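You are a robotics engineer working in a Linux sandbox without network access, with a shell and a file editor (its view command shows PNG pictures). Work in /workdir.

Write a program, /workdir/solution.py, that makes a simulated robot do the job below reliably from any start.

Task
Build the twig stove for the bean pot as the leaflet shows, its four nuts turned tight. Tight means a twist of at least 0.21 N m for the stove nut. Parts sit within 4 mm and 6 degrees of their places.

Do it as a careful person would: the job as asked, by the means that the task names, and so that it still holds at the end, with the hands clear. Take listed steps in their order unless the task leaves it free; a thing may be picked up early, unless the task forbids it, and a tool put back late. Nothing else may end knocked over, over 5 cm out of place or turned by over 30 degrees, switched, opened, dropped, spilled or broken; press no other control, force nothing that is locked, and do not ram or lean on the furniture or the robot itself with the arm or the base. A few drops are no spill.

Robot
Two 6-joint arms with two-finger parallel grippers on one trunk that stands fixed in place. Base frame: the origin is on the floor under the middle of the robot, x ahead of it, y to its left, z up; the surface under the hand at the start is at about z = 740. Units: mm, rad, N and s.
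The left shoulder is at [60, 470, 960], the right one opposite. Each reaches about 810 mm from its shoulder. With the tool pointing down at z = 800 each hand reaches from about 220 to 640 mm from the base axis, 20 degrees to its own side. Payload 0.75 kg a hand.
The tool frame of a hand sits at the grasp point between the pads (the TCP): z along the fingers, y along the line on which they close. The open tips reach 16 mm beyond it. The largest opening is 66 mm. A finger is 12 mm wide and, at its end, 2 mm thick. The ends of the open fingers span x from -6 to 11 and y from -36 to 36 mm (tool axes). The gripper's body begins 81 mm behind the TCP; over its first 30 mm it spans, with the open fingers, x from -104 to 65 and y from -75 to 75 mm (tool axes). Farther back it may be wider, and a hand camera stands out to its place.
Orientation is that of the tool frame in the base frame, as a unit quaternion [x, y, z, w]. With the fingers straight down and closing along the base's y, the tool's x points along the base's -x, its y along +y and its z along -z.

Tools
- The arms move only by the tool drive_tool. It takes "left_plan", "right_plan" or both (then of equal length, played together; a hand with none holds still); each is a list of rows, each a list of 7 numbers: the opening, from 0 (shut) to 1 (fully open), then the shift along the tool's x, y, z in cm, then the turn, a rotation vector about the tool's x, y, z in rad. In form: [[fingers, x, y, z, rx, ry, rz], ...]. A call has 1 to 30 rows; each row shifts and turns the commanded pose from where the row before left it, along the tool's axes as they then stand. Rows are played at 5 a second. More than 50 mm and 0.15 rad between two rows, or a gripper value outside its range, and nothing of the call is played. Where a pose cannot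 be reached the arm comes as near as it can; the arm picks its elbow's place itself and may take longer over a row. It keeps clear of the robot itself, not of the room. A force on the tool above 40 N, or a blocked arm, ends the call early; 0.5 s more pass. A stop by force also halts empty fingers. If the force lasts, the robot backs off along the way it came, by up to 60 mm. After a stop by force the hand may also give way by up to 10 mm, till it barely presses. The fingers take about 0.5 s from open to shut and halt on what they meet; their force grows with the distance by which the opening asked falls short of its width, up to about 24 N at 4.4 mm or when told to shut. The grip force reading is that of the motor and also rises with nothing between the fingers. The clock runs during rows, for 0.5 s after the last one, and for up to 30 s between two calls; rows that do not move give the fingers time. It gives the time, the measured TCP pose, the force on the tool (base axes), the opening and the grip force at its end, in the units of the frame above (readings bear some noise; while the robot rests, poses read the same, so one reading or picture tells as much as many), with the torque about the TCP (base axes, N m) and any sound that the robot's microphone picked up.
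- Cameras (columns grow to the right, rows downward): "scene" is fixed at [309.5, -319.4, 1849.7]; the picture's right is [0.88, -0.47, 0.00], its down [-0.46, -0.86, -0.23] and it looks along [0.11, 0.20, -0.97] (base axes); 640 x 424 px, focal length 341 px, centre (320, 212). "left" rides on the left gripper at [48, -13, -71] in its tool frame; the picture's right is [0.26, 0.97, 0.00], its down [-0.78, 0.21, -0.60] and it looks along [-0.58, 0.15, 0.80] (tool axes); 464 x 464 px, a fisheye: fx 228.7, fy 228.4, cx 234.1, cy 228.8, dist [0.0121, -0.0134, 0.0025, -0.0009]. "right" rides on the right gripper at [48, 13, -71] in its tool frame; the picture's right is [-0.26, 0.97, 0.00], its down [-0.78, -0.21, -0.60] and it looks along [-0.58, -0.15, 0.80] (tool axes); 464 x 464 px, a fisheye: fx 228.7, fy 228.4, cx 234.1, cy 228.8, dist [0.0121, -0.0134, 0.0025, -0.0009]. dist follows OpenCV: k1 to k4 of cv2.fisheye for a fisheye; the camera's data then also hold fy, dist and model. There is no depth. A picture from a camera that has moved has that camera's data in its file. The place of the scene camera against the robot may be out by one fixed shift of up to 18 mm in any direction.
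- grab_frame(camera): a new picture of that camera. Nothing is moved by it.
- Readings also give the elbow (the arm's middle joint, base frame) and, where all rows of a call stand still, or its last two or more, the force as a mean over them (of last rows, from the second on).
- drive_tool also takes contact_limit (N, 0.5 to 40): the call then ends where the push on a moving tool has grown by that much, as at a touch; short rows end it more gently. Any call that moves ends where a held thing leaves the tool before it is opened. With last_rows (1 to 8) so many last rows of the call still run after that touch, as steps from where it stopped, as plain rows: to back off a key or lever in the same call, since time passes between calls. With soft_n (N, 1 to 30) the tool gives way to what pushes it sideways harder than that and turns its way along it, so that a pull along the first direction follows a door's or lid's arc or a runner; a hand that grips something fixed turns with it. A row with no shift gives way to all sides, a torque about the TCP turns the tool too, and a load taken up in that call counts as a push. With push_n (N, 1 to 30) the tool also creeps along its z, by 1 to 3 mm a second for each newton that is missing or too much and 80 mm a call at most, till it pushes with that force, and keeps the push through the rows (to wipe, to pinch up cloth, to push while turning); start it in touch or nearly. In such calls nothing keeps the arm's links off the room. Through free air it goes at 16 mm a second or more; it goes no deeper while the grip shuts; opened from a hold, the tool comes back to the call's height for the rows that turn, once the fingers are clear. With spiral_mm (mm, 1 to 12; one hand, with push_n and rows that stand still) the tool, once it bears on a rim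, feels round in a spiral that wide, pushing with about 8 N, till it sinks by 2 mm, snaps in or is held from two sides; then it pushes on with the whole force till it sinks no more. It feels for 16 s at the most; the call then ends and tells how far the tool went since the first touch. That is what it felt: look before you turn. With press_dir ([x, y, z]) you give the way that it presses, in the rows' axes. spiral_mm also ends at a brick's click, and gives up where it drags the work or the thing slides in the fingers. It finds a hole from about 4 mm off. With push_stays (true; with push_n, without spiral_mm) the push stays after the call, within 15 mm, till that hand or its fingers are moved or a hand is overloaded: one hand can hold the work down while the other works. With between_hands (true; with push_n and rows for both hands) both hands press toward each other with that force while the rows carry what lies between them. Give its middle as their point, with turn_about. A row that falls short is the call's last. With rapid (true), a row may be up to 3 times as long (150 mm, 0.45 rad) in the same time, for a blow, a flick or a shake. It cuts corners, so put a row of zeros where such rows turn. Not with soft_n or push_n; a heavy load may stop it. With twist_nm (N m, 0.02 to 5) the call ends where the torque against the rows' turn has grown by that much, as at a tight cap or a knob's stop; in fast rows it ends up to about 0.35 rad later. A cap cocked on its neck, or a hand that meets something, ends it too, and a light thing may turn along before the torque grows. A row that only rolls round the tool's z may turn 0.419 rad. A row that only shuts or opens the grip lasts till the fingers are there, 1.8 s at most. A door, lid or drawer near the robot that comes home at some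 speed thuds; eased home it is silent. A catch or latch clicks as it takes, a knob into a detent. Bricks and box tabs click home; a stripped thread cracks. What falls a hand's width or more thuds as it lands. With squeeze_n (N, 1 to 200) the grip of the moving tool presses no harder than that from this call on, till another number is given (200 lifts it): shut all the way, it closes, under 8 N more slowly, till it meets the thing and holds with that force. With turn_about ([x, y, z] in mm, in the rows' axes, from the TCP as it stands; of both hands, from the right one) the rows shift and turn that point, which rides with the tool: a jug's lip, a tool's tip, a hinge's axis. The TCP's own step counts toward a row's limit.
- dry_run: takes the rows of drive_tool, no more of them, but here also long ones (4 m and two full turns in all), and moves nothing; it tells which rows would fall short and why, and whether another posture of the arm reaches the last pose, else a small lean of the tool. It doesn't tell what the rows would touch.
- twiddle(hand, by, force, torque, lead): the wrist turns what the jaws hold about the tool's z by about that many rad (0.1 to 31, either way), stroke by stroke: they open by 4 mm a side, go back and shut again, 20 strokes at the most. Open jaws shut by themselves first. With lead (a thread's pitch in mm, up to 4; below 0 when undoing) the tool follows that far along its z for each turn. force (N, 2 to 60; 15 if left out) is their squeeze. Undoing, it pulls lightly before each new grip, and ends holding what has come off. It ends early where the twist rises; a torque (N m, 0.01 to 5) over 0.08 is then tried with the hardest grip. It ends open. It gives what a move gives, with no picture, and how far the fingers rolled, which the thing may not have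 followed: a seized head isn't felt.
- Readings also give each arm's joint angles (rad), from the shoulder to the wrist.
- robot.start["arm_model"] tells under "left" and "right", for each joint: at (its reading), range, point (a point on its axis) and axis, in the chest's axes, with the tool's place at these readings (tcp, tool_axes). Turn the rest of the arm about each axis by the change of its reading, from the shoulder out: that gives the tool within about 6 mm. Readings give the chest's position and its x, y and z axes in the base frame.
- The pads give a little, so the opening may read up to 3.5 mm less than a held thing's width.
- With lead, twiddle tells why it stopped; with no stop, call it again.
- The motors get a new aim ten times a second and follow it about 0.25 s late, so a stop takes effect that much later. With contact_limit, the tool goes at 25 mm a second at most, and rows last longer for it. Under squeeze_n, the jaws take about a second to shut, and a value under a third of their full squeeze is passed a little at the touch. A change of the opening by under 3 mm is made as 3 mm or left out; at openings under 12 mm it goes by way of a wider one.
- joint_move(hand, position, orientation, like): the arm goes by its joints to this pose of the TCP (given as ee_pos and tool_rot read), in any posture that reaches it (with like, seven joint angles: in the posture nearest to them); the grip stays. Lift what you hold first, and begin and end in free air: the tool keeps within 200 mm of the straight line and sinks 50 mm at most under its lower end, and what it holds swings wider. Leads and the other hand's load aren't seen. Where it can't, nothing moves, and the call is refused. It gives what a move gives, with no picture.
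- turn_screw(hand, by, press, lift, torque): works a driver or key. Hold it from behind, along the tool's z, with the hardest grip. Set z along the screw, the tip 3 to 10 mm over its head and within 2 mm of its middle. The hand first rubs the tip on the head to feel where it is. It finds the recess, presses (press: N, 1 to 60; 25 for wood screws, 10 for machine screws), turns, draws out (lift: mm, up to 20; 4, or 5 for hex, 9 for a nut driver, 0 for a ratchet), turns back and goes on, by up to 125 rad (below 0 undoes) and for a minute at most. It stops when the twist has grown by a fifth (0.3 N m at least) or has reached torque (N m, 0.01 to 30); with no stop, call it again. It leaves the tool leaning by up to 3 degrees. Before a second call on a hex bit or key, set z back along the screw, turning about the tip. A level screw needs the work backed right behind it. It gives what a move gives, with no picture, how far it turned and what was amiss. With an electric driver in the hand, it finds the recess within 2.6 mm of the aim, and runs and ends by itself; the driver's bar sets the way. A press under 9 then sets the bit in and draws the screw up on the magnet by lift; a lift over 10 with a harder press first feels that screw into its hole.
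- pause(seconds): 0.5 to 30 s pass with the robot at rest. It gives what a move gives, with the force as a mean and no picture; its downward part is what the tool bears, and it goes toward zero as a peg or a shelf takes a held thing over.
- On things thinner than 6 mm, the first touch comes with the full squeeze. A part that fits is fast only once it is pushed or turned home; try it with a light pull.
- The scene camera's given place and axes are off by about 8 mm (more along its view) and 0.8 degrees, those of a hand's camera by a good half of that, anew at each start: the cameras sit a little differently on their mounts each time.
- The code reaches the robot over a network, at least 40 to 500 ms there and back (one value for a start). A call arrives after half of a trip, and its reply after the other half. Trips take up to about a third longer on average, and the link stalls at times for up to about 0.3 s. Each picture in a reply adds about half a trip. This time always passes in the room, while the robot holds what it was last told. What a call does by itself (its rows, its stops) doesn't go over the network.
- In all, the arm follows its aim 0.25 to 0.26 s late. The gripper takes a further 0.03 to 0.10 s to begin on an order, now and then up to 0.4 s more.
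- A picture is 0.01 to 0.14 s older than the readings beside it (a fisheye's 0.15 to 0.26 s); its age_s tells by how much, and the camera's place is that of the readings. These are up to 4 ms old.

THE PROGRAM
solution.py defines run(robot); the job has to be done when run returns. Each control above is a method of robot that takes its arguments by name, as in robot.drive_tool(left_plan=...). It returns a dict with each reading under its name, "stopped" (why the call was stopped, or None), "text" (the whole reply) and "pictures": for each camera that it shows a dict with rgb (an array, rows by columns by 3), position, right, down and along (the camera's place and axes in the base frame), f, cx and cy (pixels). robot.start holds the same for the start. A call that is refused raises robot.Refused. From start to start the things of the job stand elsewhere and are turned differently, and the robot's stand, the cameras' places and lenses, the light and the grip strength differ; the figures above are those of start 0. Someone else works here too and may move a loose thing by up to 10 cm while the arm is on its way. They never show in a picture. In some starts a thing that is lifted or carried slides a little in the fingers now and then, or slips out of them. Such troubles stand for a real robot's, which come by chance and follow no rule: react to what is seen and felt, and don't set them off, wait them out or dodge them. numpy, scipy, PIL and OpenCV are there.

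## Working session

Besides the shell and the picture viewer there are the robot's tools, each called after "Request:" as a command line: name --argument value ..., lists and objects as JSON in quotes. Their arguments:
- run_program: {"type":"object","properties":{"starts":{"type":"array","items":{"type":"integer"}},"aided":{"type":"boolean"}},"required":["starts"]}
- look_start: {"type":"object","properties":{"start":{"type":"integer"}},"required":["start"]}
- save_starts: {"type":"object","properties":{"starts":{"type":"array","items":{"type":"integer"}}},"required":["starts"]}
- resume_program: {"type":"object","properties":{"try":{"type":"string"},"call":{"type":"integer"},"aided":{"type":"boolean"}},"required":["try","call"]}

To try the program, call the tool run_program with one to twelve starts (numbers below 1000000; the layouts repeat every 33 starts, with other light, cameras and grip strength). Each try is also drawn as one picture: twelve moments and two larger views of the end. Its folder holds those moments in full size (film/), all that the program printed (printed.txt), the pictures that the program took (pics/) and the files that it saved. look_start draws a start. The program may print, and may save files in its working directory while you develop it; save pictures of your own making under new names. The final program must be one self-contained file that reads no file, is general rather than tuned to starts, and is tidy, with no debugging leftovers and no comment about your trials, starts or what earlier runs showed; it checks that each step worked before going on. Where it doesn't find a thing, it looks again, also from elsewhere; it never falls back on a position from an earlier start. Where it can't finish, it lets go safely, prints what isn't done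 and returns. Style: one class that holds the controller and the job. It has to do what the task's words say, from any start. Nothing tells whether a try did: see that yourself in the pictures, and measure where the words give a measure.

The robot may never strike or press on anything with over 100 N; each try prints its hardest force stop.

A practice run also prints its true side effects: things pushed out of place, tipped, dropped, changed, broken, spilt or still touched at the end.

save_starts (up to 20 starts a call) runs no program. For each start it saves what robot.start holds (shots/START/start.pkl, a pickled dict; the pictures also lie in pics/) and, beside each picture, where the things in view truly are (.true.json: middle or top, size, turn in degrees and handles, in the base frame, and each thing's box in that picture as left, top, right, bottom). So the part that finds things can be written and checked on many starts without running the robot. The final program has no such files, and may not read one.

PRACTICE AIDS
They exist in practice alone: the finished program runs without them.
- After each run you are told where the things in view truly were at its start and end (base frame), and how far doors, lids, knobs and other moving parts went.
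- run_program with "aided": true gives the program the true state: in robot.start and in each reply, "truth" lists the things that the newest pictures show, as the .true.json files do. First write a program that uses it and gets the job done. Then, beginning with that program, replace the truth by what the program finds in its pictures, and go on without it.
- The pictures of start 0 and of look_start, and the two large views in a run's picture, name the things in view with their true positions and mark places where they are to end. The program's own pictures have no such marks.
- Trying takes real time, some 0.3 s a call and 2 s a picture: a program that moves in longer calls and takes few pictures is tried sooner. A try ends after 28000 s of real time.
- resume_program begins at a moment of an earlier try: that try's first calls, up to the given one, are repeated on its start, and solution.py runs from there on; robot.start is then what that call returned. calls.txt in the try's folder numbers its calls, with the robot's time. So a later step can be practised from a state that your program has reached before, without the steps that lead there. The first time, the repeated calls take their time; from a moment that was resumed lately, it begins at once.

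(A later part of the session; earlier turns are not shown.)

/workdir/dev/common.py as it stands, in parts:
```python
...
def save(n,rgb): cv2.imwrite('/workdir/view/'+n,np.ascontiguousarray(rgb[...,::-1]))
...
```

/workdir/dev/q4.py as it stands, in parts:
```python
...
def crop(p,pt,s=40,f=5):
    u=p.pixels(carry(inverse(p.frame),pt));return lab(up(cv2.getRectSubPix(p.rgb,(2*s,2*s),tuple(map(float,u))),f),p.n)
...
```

```bash
cd /workdir; cat dev/src/e_arm.py; cat dev/src/c_parts.py
```

```text
# -------------------------------------------------------------------------------------- arms

class Hand:
    """The gripper at a given opening, in the tool frame."""

    EDGES = [((8.52, 0.97, 19.14), (19.09, 24.47, -34.31), 40), ((-0.9, 0.02, 17.08), (-24.04, 6.25, -48.32), 40),
             ((9.31, 0.04, 16.88), (-0.9, 0.02, 17.08), 8), ((9.31, 0.04, 16.88), (19.18, 6.14, -37.4), 20),
             ((2.65, 1.92, -0.66), (-15.69, 6.91, -52.02), 25), ((2.65, 1.92, -0.66), (10.57, 5.89, -40.8), 20)]
    SCREWS = [(12.45, 8.07, -61.2), (0.57, 7.9, -61.22), (-11.19, 7.68, -61.25)]
    TIP = np.array([(9.3, 0, 17), (9.3, 2, 17), (-1, 0, 17), (-1, 2, 17)])
    KNEE = np.array([(19.5, 6, -38), (19.5, 25.5, -37), (-21, 5.5, -38), (-21, 25.5, -37)])
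    ROOT = np.array([(x, y, z) for x in (-26, 19.5) for y in (6.5, 26.5) for z in (-50, -80)])
    BULGE = np.array([(18 + 11 * np.cos(angle), y, -48.5 + 11 * np.sin(angle))
                      for angle in np.linspace(-2, 2, 11) for y in (6.3, 26.5)])

    def __init__(self, opening):
        self.opening = opening

    def both(self, points):
        return [(points + Y * self.opening / 2) * [1, side, 1] for side in SIDES]

    def outline(self, eye):
        """The edges of the fingers that show to the hand's own camera."""
        points, runs = [], []
        for start, end, count in self.EDGES:
            points.append(start + np.linspace(0.04, 0.9, count)[:, None] * np.subtract(end, start))
            runs.append(np.tile(np.subtract(end, start) / count, (count, 1)))
        outward = np.array([rotation(Y * index * np.pi / 4)[0] for index in range(8)])
        for screw in self.SCREWS:
            points.append(screw + 0.9 * outward)
            runs.append(np.cross(Y, outward))
        runs = np.vstack(runs)
        return np.vstack(self.both(np.vstack(points))), np.vstack([runs * [1, side, 1] for side in SIDES])

    def hides(self, points, eye):
        return np.zeros(len(points), bool)

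    def pieces(self):
        """Corners of convex pieces that cover the fingers."""
        pieces = (np.vstack([self.TIP, self.KNEE]), np.vstack([self.KNEE, self.ROOT]), self.BULGE)
        return [finger for piece in pieces for finger in self.both(piece)]

    def fingers(self):
        """The fingers as a stack of boxes."""
        layers = [self.TIP + share * (self.KNEE - self.TIP) for share in (0, 0.1, 0.2, 0.35, 0.5, 0.75, 1)]
        pieces = [np.vstack(pair) for pair in zip(layers, layers[1:] + [np.vstack([self.ROOT, self.BULGE])])]
        return Shape([np.c_[finger.min(0), finger.max(0)] for piece in pieces for finger in self.both(piece)])

    def balls(self, camera_side):
        """Balls (x, y, z, radius) that cover the fingers, the gripper's body, the camera and the wrist."""
        balls = []
        for share in (0, 0.07, 0.15, 0.25, 0.38, 0.54, 0.74, 1):
            corners = self.TIP + share * (self.KNEE - self.TIP)
            radius = (corners[1, 1] - corners[0, 1]) / 2
            row = np.linspace(corners[:2].mean(0) - 0.7 * radius * X, corners[2:].mean(0) + 0.7 * radius * X, 3)
            balls += [(*centre, radius) for centre in np.vstack(self.both(row - Z))]
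        balls += [(*centre, 16) for centre in np.vstack(self.both(np.array([(-14, 16, -58), (16, 16, -54)])))]
        balls += [(x, y, -87, 15) for x in (-12, 10) for y in np.linspace(-64, 64, 9)]
        balls += [(55, 15 * camera_side, -79, 15), (34, 12 * camera_side, -85, 10)]
        balls += [(x, y, z, 15) for x, z in ((-48, -122), (-76, -119), (-98, -109)) for y in (-12, 12)]
        balls += [(0, 0, -115, 30)] + [(0, 0, z, 45) for z in (-150, -180, -210)]
        return np.array(balls)


class Arm:
    """One arm: its geometry, what has been learnt of its errors, and its latest readings.

    The six joints are waist, shoulder, elbow, forearm roll, wrist pitch and wrist roll. To get them
    to their `target`, their `command` allows for sag and runs ahead by a `lead` against friction.
    `trim` shifts the tool's goals by as much as it still misses them.
    """

    UPPER, CRANK, FORE, HAND = 305.85, 0.19595, 300.0, 199.8
    LOW = np.array([-2.4, -0.21, 0.36, -2.9, 0.3, -2.95])
    HIGH = np.array([2.4, 1.19, 2.8, 2.9, 2.16, 2.95])
    MOUNT = pose((48.3, 12.9, -70.6), Rotation.from_matrix(
        [[-0.25668, -0.77553, -0.57677], [0.9665, -0.20576, -0.15345], [0.00033, -0.59684, 0.80236]]).as_matrix())
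    LINK = Shape(rods=[(0, 0, 45, -40, 300)])
    ERROR_SPREAD = np.array([0.02, 0.03, 0.03, 0.04, 0.04, 0.08, 0.015, 0.015, 0.015, 0.015])

    def __init__(self, side):
        self.side = side
        self.sign = 1 if side == "right" else -1
        self.signs = np.array([self.sign, 1, 1, self.sign, 1, self.sign])
        self.shoulder = np.array([60, -470 * self.sign, 960.0])
        self.mount = np.diag([1, self.sign, 1, 1]) @ self.MOUNT @ np.diag([self.sign, 1, 1, 1])
        self.errors = np.zeros(10)
        self.joints = self.target = self.lead = self.command = np.zeros(6)
        self.trim = self.force = np.zeros(3)
        self.twist = 0.0
        self.width = self.opening = 66.0
        self.load = self.grip = self.hold = None
        self.home, self.parked = pose((355, -455 * self.sign, 965), DOWN), True
        self.elbow_room, self.refused = np.inf, []

    def links(self, joints):
        """The frames of the six joints and of the tool, by the drawings."""
        frame, frames = pose(self.shoulder), []
        reaches = (0, 0, self.UPPER, self.FORE, 0, 0)
        for axis, reach, angle in zip((Z, Y, Y, Z, Y, Z), reaches, joints + self.CRANK * np.array([0, 1, -1, 0, 0, 0])):
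            frame = frame @ pose(Z * reach, rotation(axis * angle))
            frames.append(frame)
        return frames + [frame @ pose(Z * self.HAND)]

    def jacobian(self, joints, point=(0, 0, 0)):
        """How a point of the tool shifts, and the tool turns, with each joint."""
        *frames, tool = self.links(joints)
        axes = np.array([frame[:3, column] for frame, column in zip(frames, (2, 1, 1, 2, 1, 2))])
        return np.hstack([np.cross(axes, carry(tool, point) - np.array(frames)[:, :3, 3]), axes]).T

    def burden(self, joints):
        """Roughly how hard the arm's weight turns each joint, in parts of the most that it can."""
        _, shoulder, elbow, roll, pitch, _ = joints.T
        level, steep = np.sin(shoulder + elbow), np.cos(shoulder + elbow)
        on_elbow = level + 0.3 * (steep * np.sin(pitch) * np.cos(roll) + level * np.cos(pitch))
        return np.array([0 * level, 0.8 * np.sin(shoulder + self.CRANK) + 0.5 * on_elbow, on_elbow,
                         -level * np.sin(pitch) * np.sin(roll),
                         level * np.cos(pitch) * np.cos(roll) + steep * np.sin(pitch), 0 * level]).T

    def bend(self, joints):
        """By how much the joints truly stand beyond their readings."""
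        return self.errors[:6] + np.r_[0, self.errors[6:], 0] * self.burden(joints)

    def tool_at(self, joints):
        return self.links(joints + self.bend(joints))[-1]

    @property
    def tool(self):
        return self.tool_at(self.joints)

    def tools_at(self, path):
        return np.array([self.tool_at(joints) for joints in path])

    def bulk(self):
        """The arm, its hand and its load as things that can be in the way."""
        _, upper, fore, *_, tool = self.links(self.joints + self.bend(self.joints))
        return [Thing(self.LINK, upper), Thing(self.LINK, fore), Thing(GRIPPER, tool),
                Thing(Hand(self.width).fingers(), tool)] + [self.load] * bool(self.load)

    def balls(self):
        """Balls in the tool's frame that cover the hand, the gap between its fingers, and what it holds."""
        widest = max(self.width, self.opening)
        balls = np.unique(np.vstack([Hand(widest / part).balls(self.sign) for part in (1, 3)]), axis=0)
        if self.load:
            balls = np.vstack([balls, self.load.shape.balls @ self.hold.T + np.r_[self.hold[:3, 3], 0]])
        return balls

    def solve(self, tools):
        """The joint readings for one or more true poses of the tool; the elbow is straight if they are too far."""
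        wrist = self.wrist(tools)
        cosine = np.clip((norm(wrist) ** 2 - self.UPPER ** 2 - self.FORE ** 2) / (2 * self.UPPER * self.FORE), -1, 1)
        waist, elbow = np.arctan2(wrist[..., 1], wrist[..., 0]), np.arccos(cosine)
        shoulder = (np.arctan2(norm(wrist[..., :2]), wrist[..., 2])
                    - np.arctan2(self.FORE * np.sin(elbow), self.UPPER + self.FORE * cosine))
        rest = Rotation.from_euler("zy", -np.stack([waist, shoulder + elbow], -1)).as_matrix() @ tools[..., :3, :3]
        true = np.stack([waist, shoulder - self.CRANK, elbow + self.CRANK, np.arctan2(rest[..., 1, 2], rest[..., 0, 2]),
                         np.arccos(np.clip(rest[..., 2, 2], -1, 1)), np.arctan2(rest[..., 2, 1], -rest[..., 2, 0])], -1)
        return true - self.bend(true - self.bend(true))

    def wrist(self, tools):
        return tools[..., :3, 3] - self.HAND * tools[..., :3, 2] - self.shoulder

    def leaned(self, tool):
        """This pose of the tool; at the end of the reach, leaned back about the load's foot or the fingertips."""
        pivot, axis = pose(carry(tool, self.hold[:3, 3] if self.load else PINCH)), unit(np.cross(self.wrist(tool), Z))
        tools = pivot @ [turned(axis * angle * DEG) for angle in np.linspace(0, 5, 21)] @ inverse(pivot) @ tool
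        _, shoulder, elbow, *_ = self.solve(tools[:-1]).T
        return tools[np.sum((shoulder > 1.15) | (elbow < 0.52))]

    def rise(self, joints, height):
        """The joints' way straight up to this height; it bends inward rather than straighten the elbow."""
        tool = self.tool_at(joints)
        climb = height - tool[2, 3]
        if climb < 1:
            return [joints]
        tools = np.array([raised(tool, step) for step in np.linspace(0, climb, int(climb / 20) + 2)[1:]])
        wrists, reach = self.wrist(tools), max(592, norm(self.wrist(tool)))
        excess = norm(wrists[:, :2]) - np.sqrt(np.maximum(reach ** 2 - wrists[:, 2] ** 2, 0))
        tools[:, :2, 3] -= unit(wrists[:, :2]) * np.maximum(excess, 0)[:, None]
        return [joints, *np.clip(self.solve(tools), self.LOW + 0.04, self.HIGH - 0.04)]

    def leeway(self, joints):
        """How far the joints are from the nearest of their limits, or from taking the elbow to the wall."""
        outward = -self.sign * np.sin(joints[..., 0]) * (100 + self.UPPER * np.sin(joints[..., 1] + self.CRANK))
        limits = np.minimum((joints - self.LOW) * [1, 1, 0.45, 1, 1, 1], self.HIGH - joints).min(-1)
        return np.minimum(limits, (self.elbow_room - outward) / 150)

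    def distrust(self, tools):
        """For each of these poses of the tool, about how many like it have proved to be out of reach."""
        scales = np.array([0.6, 0.6, 0.6, 70])
        return sum(np.exp(-(((tools - refused) / scales) ** 2).sum((1, 2))) for refused in self.refused)

    def sag(self, joints):
        """How far each joint's command has to stand off to bear the weight of the arm and its load."""
        loaded = 4e-6 * self.load.kind.weight * self.jacobian(joints)[2] if self.load else 0
        return loaded - np.array([0, 0.02, 0.007, 0.005, 0.005, 0]) * self.burden(joints)

    def slack(self, joints):
        """How far each joint's command has to run ahead to overcome its friction."""
        return (np.array([2.5, 5, 4, 3, 4, 1.5]) + np.array([0, 10, 4, 2, 2, 0]) * np.abs(self.burden(joints))) / 1000

    def read(self, reply):
        """Takes in the readings; the tool's position is read more finely than the joints."""
        joints = np.delete(reply[f"{self.side}_joint angles"], 2) * self.signs
        miss = reply[f"{self.side}_ee_pos"] - self.links(joints)[-1][:3, 3]
        joints = joints + np.linalg.pinv(self.jacobian(joints)[:3]) @ miss
        self.joints, self.width = joints, reply[f"{self.side}_width"]
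        self.force = np.array(reply[f"{self.side}_ft_force"])
        self.twist = reply[f"{self.side}_torque"][2]
        if self.load:
            self.load.pose = self.tool @ self.hold

    def overload(self, joints, weight, point):
        """By how much the arm and a weight at this point are a greater burden than the shoulder can lift."""
        return self.burden(joints)[..., 1] + weight * norm((point - self.shoulder)[:2]) / 7000 - 1.62

    def eased(self, joints):
        """These joint angles; but while the shoulder can't lift, other joints stand in for its short moves upward."""
        if not self.load or self.overload(self.joints, self.load.kind.weight, self.load.middle) < 0:
            return joints
        lack = np.clip(self.joints[1] - joints[1], 0, 0.04)
        motion = self.jacobian(joints, self.hold[:3, 3])[:3]
        waist, elbow, pitch = -lack * np.linalg.solve(motion[:, ::2], motion[:, 1])
        return joints + [waist, max(lack - 0.015, 0), elbow, 0, pitch, 0]

    def row(self, before, after):
        """The shift (cm) and the turn of the tool from one command to another."""
        return to_change(inverse(self.links(before)[-1]) @ self.links(after)[-1]) / [10, 10, 10, 1, 1, 1]

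    def commands(self, path):
        """Moves the target along the path, and gives the commands that make the joints follow it."""
        result = []
        for joints in path:
            slack = self.slack(joints)
            self.target, self.lead = joints, np.clip(self.lead + 4 * (joints - self.target), -slack, slack)
            result.append(np.clip(self.eased(joints) + self.sag(joints) + self.lead, self.LOW, self.HIGH))
        return result


# ------------------------------------------------------------------------------------- parts

def mirrored(boxes):
    """The boxes and their mirror images to the left and right."""
    return [(x0, x1, side * y0, side * y1, z0, z1) for x0, x1, y0, y1, z0, z1 in boxes for side in SIDES]


def all_round(boxes):
    """The boxes and their copies on the other three sides of a square."""
    result = list(boxes)
    for _ in range(3):
        boxes = [(-y0, -y1, x0, x1, z0, z1) for x0, x1, y0, y1, z0, z1 in boxes]
        result += boxes
    return result


SIDES = (-1, 1)
TABLE, BOARD_TOP = 740.0, 752.0
STUDS = [(75 * x, 75 * y) for x in SIDES for y in SIDES]
BAR_PITCH = 13.33
FEET = [(x, 75 * side, 0) for x in (-122, 75) for side in SIDES]
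REST_HOLES = [(61, 0), (0, 61), (-61, 0), (0, -61)]
VENT_PITCH, VENT_HEIGHT = 14.5, 89
VENTS = [((VENT_PITCH * index, 1.6 * side, VENT_HEIGHT), Y, 2.7) for index in range(-3, 4) for side in SIDES]

BRICK_RACKS, WALL_RACKS = (-130, -178, -226), (-273, -313, -353, -393)
STRIP_HOLES = (-135, -185, -235, -285, -339, -381)

SLAB_AND_STRIP = [(-160, 160, -425, 425, -12, 0), (-100, -70, -401, -115, 0, 16)]
BOARD = Shape(
    SLAB_AND_STRIP
    + [(30, 120, y + 2.3 * side, y + 8.1 * side, 0, 19) for y in WALL_RACKS for side in SIDES]
    + [(50, 110, y + 10.8 * side, y + 16.2 * side, 0, 11) for y in BRICK_RACKS for side in SIDES],
    bores=[(-85, y, 4.5, 0.3, 16) for y in STRIP_HOLES])
BASE = Shape(
    [(-134.3, 87, -87.2, 87.2, 10.5, 20.1), (69.5, 72, -47, 47, 20, 30.2)]
    + mirrored([(-47, 47, 69.5, 72, 20, 30.2), (46, 72, 44.4, 47, 20, 30.2),
                (44.4, 47, 46, 72, 20, 30.2), (-47, -44.4, 46, 72, 20, 30.2)])
    + all_round([(46, 48.5, -48.5, 48.5, 20, 30.2), (68.2, 82, 68.2, 82, 20, 120)]
                + mirrored([(60.5, 75, 69.5, 72.6, 20, 119), (60.5, 75, 77.5, 80.5, 20, 119)])),
    [(x, y, 3, 120, 139) for x, y in STUDS] + [(-113.2, 21 * side, 9, 20, 33.8) for side in SIDES],
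    [(-113.2, 21 * side, 4.5, 20.1, 33.8) for side in SIDES])
PAN = Shape([(-44, 44, -44, 44, 0, 2)] + all_round([(42, 44, -44, 44, 0, 22)]))
GRATE = Shape([(-44, 44, BAR_PITCH * index - 4, BAR_PITCH * index + 4, 8, 13.2) for index in range(-3, 4)]
              + [(33 * side, 44 * side, -44, 44, 8, 13.2) for side in SIDES] + [(-17.7, 17.7, -3.6, 3.6, 13, 29)]
              + all_round([(33, 40, 33, 40, 0, 8)]))
BRICK = Shape([(-43, 43, -9, 9, 0, 86)])
WALL = Shape([(-67, 67, -1.6, 1.6, 0, 99)], rings=VENTS)
FRONT = Shape([(-67, 67, -1.6, 1.6, 0, 31), (-67, 67, -1.6, 1.6, 79.3, 99)]
              + [(34 * side, 67 * side, -1.6, 1.6, 0, 99) for side in SIDES], rings=VENTS)
TOP = Shape([(-87, 87, -87, 87, 0, 3)], [(0, 0, 42.1, 3, 19)],
            [(0, 0, 39, 0, 19)] + [(x, y, 4.5, 0, 3) for x, y in STUDS] + [(x, y, 4.8, 0, 3) for x, y in REST_HOLES])
NUT = Shape(rods=[(0, 0, 8, 0, 3.8), (0, 0, 13.8, 3.8, 15)], bores=[(0, 0, 3.7, 0, 15)], step=0.8)
REST = Shape(rods=[(0, 0, 3.6, 0, 13), (0, 0, 9.5, 13, 41), (0, 0, 7.2, 41, 45)], rounded=(40.9, 44.9), step=0.8)
BAR = Shape([(-28.9, 28.9, -6, 6, 23.7, 36)],
            [(21 * side, 0, *leg) for side in SIDES for leg in ((2.9, 0.3, 4), (3.4, 4, 23.7))],
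            rounded=(3.9, 4.1), chamfered=True, step=1)
BAR_CORE = np.vstack([grid(-21, 21, -3.5, 3.5, 3.5) + height * Z for height in (26.5, 33.5)])
STOVE = Shape([(-135, 87, -87, 87, 0, 20), (-122, -104, -30, 30, 0, 34), (-89, 89, -89, 89, 0, 155)])
RACKED_BOXES = ([(37, 123, y - 9, y + 9, 0, 86) for y in BRICK_RACKS]
                + [(8, 142, y - 1.5, y + 1.5, 0, 99) for y in WALL_RACKS])
RACKED = Shape(RACKED_BOXES)
LAID_BOARD = Shape(SLAB_AND_STRIP + RACKED_BOXES + [(-27, 147, 241, 415, 10, 13)])
LEAFLET = Shape([(180 + 45 * step, 650, -40, 540, -12, 35 + 42 * step) for step in range(5)])
WALL_AND_SILL = Shape([(-300, 1000, -700, -615, 0, 1800), (-300, 1000, -700, -545, 1140, 1240)])
TABLE_TOP = Shape([(180, 1000, -900, 900, TABLE - 40, TABLE)])
STAND = Shape([(-200, 181, -650, 650, 775, 836)], [(60, 470 * side, 70, 836, 1000) for side in SIDES])
GRIPPER = Shape([(-25, 25, -78, 78, -100, -72), (25, 68, -30, 30, -95, -64), (-112, 0, -27, 27, -135, -94),
                 (-30, 30, -30, 30, -235, -100)])
PINCH = np.array([4.0, 0, 11])


def at(x, y, z, heading=0):
    return pose((x, y, z), rotation(Z * heading * DEG))


def leaning(tilt):
    """The pose of the tool that pinches the origin from above, leaning by so many degrees about its y axis."""
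    return pose(turn=rotation(Y * tilt * DEG) @ DOWN) @ pose(-PINCH)


def grips(pinches, tilts):
    """The tool's poses on a part, each with the width there and an effort.

    pinches: frames along whose y axis the fingers close, each with the width and an effort
    tilts: by how many degrees the hand may lean either way about that axis
    """
    return [(pinch @ leaning(tilt), width, strain) for pinch, width, strain in pinches
            for tilt in sorted({side * tilt for tilt in tilts for side in SIDES})]


def quarters(shape):
    """A slab's four frames in which one or another of its edges is the top, and the opposite one is at the origin."""
    length, _, height = np.ptp(shape.bounds, axis=0)
    return [pose(shape.middle, rotation(Y * index * np.pi / 2)) @ pose(-Z * size / 2)
            for index, size in enumerate((height, length, height, length))]


class Skew:
    """A pinch at an angle to a slab's faces, and then less deep, on the edge that is the top in the given quarter."""

    DEPTH, LESS = 13, 10

    def __init__(self, shape, quarter, angle):
        self.quarter, self.angle = quarter, angle
        self.corner = 2 * carry(inverse(quarter), shape.middle) + Y * np.sign(angle) * shape.bounds[1, 1]

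    def extra(self, share=0.0):
        """How much thicker the slab seems to the fingers, once it is raised by this share of the angle."""
        angle = (1 - share) * abs(self.angle)
        return self.DEPTH * np.tan(angle) + 2 * abs(self.corner[1]) * (1 / np.cos(angle) - 1)

    def rise(self, share):
        """The slab's turn about its foot, by this share of the angle."""
        return self.quarter @ turned(X * share * self.angle) @ inverse(self.quarter)

    def seeming(self, share=0.0):
        """How the slab then seems to lie to the fingers."""
        shift = self.LESS * bool(self.angle) * Z - np.sign(self.angle) * self.extra(share) / 2 * Y - self.corner
        turn = pose(self.corner, rotation(X * (1 - share) * self.angle))
        return self.rise(share) @ self.quarter @ turn @ pose(shift) @ inverse(self.quarter)


class Kind:
    """What all parts of one sort have in common.

    folds: in how many turns about its z axis the part is the same; None if it is round
    seats: its places on the base; those of the nuts and the rests are on the top
    racks: the places on the board that are made for it
    leans: the turns (degrees) by which it may be tipped when it lies about
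    poises: the leans (degrees) in which it may be laid down on the way
    holds: the grips by which it can be taken
    gape: the room to leave at each finger
    entry, fall: those of its seats
    weight: in N, where it is enough to make the arm sag
    """

    def __init__(self, name, shape, folds, seats, racks, leans, poises, holds, gape, entry, fall=0, weight=0):
        self.name, self.shape, self.seats, self.racks = name, shape, seats, racks
        self.gape, self.entry, self.fall, self.weight = gape, entry, fall, weight
        self.round, self.small = folds is None, shape.radius < 50
        self.folds = spins(folds or 20)
        self.stances = [stance for lean in [0 * X, *leans] for stance in self._stances(lean, 24 if self.small else 48)]
        self.poises = [stance for lean in poises for stance in self._stances(lean * X, 8 if self.small else 12)]
        self.grips, self.widths, self.strains = map(np.array, zip(*holds))

    def squared(self, frame):
        """The same pose; a round part's is turned about its axis so that its y axis is level."""
        return frame @ turned(Z * np.arctan2(frame[2, 1], frame[2, 0])) if self.round else frame

    def flat(self, frame):
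        """The pose, tipped about the part's middle so that it stands or lies flat."""
        up = frame[2, :3]
        axes = np.array([Z, unit(up * [1, 1, 0])]) if self.round else np.eye(3)
        nearest = max([*axes, *-axes], key=lambda axis: axis @ up)
        return frame @ pose(self.shape.middle) @ turned(np.cross(nearest, up)) @ pose(-self.shape.middle)

    def _stances(self, lean, headings):
        """The part, tipped like this, with its middle over the origin and its foot on the ground, in all headings."""
        frame = turned(lean * DEG) @ pose(-self.shape.middle)
        frames = spins(headings) @ raised(frame, -carry(frame, self.shape.creases[0])[:, 2].min())
        return frames if norm(lean) % 180 else frames[:max(len(frames) // len(self.folds), 1)]


ALL_TILTS = range(0, 151, 10)
LEANS = [lean * X for lean in range(18, 181, 18)]
EDGE_GRIPS = grips([(at(x, 0, 82), 2.6, abs(x) / 75) for x in range(-30, 31, 15)]
                   + [(quarter @ at(x, 0, z), 2.6, 4 + abs(x) / 40) for x in range(-24, 25, 8)
                      for quarter, z in zip(quarters(WALL)[1:], (117, 82, 117))], range(0, 55, 6))
PANS = Kind("ash pan", PAN, 4, [at(0, 0, 20)], [at(95, 165, 0)], [], [0],
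            grips([(at(x, 43, 17, heading), 2, abs(x) / 60) for x in range(-24, 25, 12) for heading in (0, 180)],
                  range(0, 49, 6)), gape=10, entry=10.2, fall=1)
GRATES = Kind("fire grate", GRATE, 2, [at(0, 0, 34)], [at(-30, 165, 0)], [12 * X, 12 * Y], [0],
              grips([(at(x, 0, 24), 7.2, abs(x) / 45) for x in (-9, 0, 9)] + [(at(0, 0, 24, 90), 35.4, 0.4)],
                    range(0, 49, 4)), gape=11, entry=8)
BRICKS = Kind("fire brick", BRICK, 2, [at(59, 0, 20, 90), at(0, 59, 20), at(0, -59, 20)],
              [at(80, y, 0) for y in BRICK_RACKS], LEANS[:5], [0],
              grips([(at(x, 0, 69), 18, abs(x) / 67) for x in (-26, -14, 0, 14, 26)], range(0, 55, 6)),
              gape=7, entry=10.2)
WALLS = Kind("stove wall", WALL, 2, [at(75, 0, 20, 90), at(0, 75, 20), at(0, -75, 20)],
             [at(75, y, 0) for y in WALL_RACKS[1:]], LEANS, [], EDGE_GRIPS, gape=8, entry=99, fall=13)
FRONTS = Kind("stove front", FRONT, 2, [at(-75, 0, 20, 90)],
              [at(75, WALL_RACKS[0], 0)], LEANS, [], EDGE_GRIPS, gape=8, entry=99, fall=7)
TOPS = Kind("stove top", TOP, 4, [at(0, 0, 120)], [at(60, 328, 10)], [], [0],
            grips([(at(0, 0, 0, around) @ at(0, 40.5, 11.5, heading), 3.3, 0)
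                   for around in (0, 30, 60) for heading in (0, 180)], range(0, 41, 8)), gape=9, entry=19, weight=7)
NUTS = Kind("stove nut", NUT, None, [at(x, y, 3) for x, y in STUDS], [], [22 * X, 45 * X, 68 * X, 90 * X, 180 * X],
            [0, 90], grips([(at(0, 0, 11), 27, 0)], ALL_TILTS), gape=9, entry=16, fall=8)
RESTS = Kind("pot rest", REST, None, [at(x, y, -10) for x, y in REST_HOLES],
             [at(-85, y, 3) for y in STRIP_HOLES[:4]], [70 * X, 90 * X, 180 * X], [90],
             grips([(at(0, 0, 33), 19, 0)], ALL_TILTS), gape=10, entry=13, fall=1)
BARS = Kind("twig bar", BAR, 2, [at(-113.2, 0, 20, 90)], [at(-85, np.mean(STRIP_HOLES[4:]), 0, 90)],
            [17 * Y, 65 * X, 90 * X, 115 * X, 180 * X], [90],
            grips([(at(0, 0, 31), 11.8, 0), (at(0, 0, 31, 90), 57.4, 0.2)]
                  + [(at(0, 0, 30) @ turned(side * 90 * DEG * X), 12.2, 0) for side in SIDES], ALL_TILTS)
            + grips([(at(21, 0, 9, heading) @ pose(turn=DOWN), 6.8, 4) for heading in range(0, 360, 30)],
                    range(0, 81, 10)), gape=10, entry=13.8, fall=1)
BASE_HOLDS = ([(at(-113.2, 21 * side, 28), 18, 18) for side in SIDES]
              + [(at(70.7, 10 * side, 27, 90), 2, 2.5) for side in SIDES])
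BASE_GRIPS = [(np.array([pinch @ fold @ leaning(tilt) for fold in spins(folds) for tilt in range(-30, 31, 6)]), width)
              for pinch, folds, width in BASE_HOLDS]
SHEETS, SLABS = [WALLS, FRONTS], [BRICKS, WALLS, FRONTS]
PAINTS = {WALLS: [(-7, 7, 0), (-8, 24, -16)], FRONTS: [(2.4, -2.4, 0)]}
STEPS = [PANS, GRATES, BRICKS, WALLS, FRONTS, TOPS, NUTS, RESTS, BARS]
```

```bash
cd /workdir; python - <<'E'
from PIL import Image
import glob
ns=[895,904,930,957,962,967,1025,1052]
im=Image.new('RGB',(4*464,2*464))
for i,n in enumerate(ns):
    im.paste(Image.open(glob.glob(f'runs/073_start216/pics/{n}_*.png')[0]),(i%4*464,i//4*464))
im.save('view/a.png')
E
sed -n 880,940p runs/073_start216/calls.txt | tr '\n' ';'
```

```text
880 1684.5 s grab_frame;881 1686.8 s drive_tool;882 1687.7 s drive_tool;883 1687.8 s grab_frame;884 1689.2 s drive_tool;885 1690.0 s drive_tool;886 1690.9 s drive_tool;887 1691.7 s drive_tool;888 1691.8 s grab_frame;889 1693.4 s drive_tool;890 1695.9 s drive_tool;891 1696.8 s joint_move;892 1699.8 s drive_tool;893 1699.9 s grab_frame;894 1701.0 s joint_move;895 1705.2 s drive_tool;896 1705.3 s grab_frame;897 1713.2 s joint_move;898 1719.9 s drive_tool;899 1722.7 s drive_tool;900 1722.8 s grab_frame;901 1724.6 s drive_tool;902 1726.7 s drive_tool;903 1727.8 s drive_tool;904 1729.8 s drive_tool;905 1729.9 s grab_frame;906 1730.9 s joint_move;907 1737.7 s drive_tool;908 1738.9 s drive_tool;909 1739.0 s grab_frame;910 1742.7 s drive_tool;911 1743.5 s drive_tool;912 1743.7 s grab_frame;913 1748.0 s drive_tool;914 1748.8 s drive_tool;915 1749.7 s drive_tool;916 1750.5 s drive_tool;917 1751.3 s drive_tool;918 1752.2 s drive_tool;919 1752.3 s grab_frame;920 1757.2 s drive_tool;921 1757.3 s grab_frame;922 1759.9 s drive_tool;923 1760.8 s drive_tool;924 1761.6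 s drive_tool;925 1762.5 s drive_tool;926 1763.3 s drive_tool;927 1764.1 s drive_tool;928 1764.9 s drive_tool;929 1771.6 s drive_tool;930 1774.2 s drive_tool;931 1774.4 s grab_frame;932 1776.1 s drive_tool;933 1778.5 s drive_tool;934 1779.3 s joint_move;935 1783.6 s joint_move;936 1790.7 s drive_tool;937 1795.0 s drive_tool;938 1795.1 s grab_frame;939 1797.8 s drive_tool;940 1797.9 s grab_frame;
```

View /workdir/view/a.png

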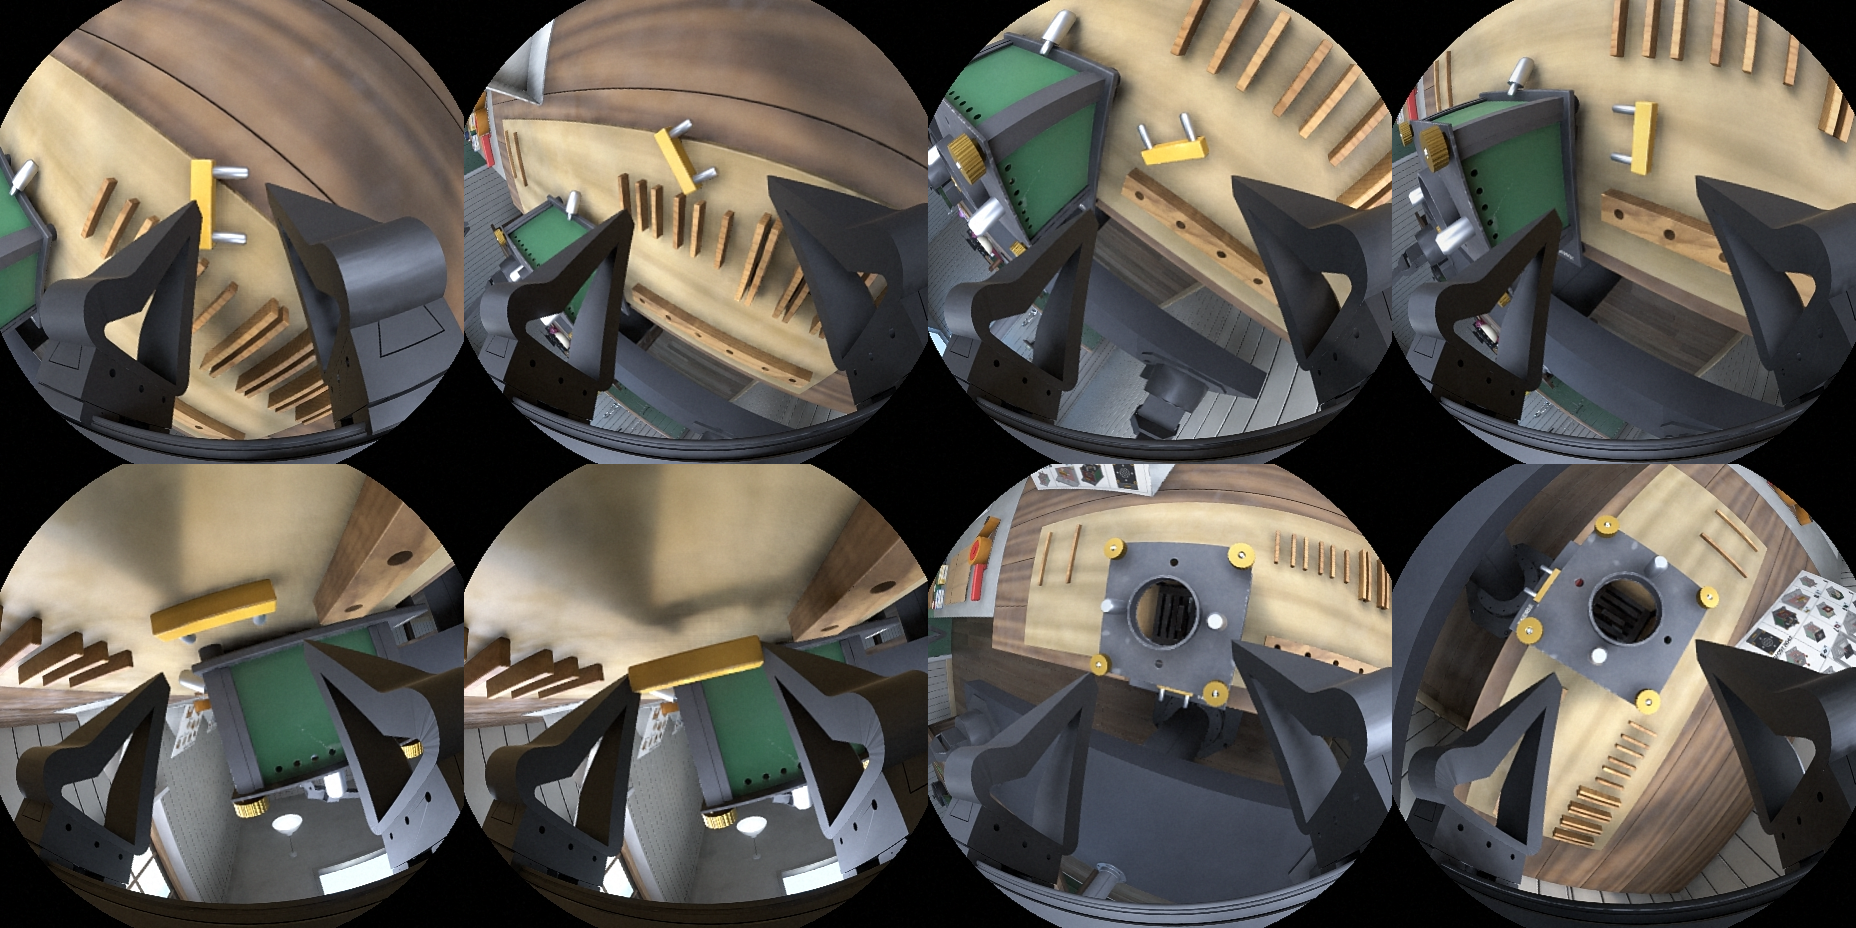

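```bash
cd /workdir; python - <<'E'
from PIL import Image
import glob
ns=[805,812,816,819,859,866,869,843,833,840,889,892]
im=Image.new('RGB',(4*480,3*480))
for i,n in enumerate(ns):
    p=Image.open(glob.glob(f'runs/073_start216/pics/{n}_*.png')[0])
    p=p.crop((152,90,312,250)) if n!=843 else p.crop((40,30,280,270))
    im.paste(p.resize((480,480),Image.BICUBIC),(i%4*480,i//4*480))
im.save('view/a.png')
E
```

```text
(no output)
```

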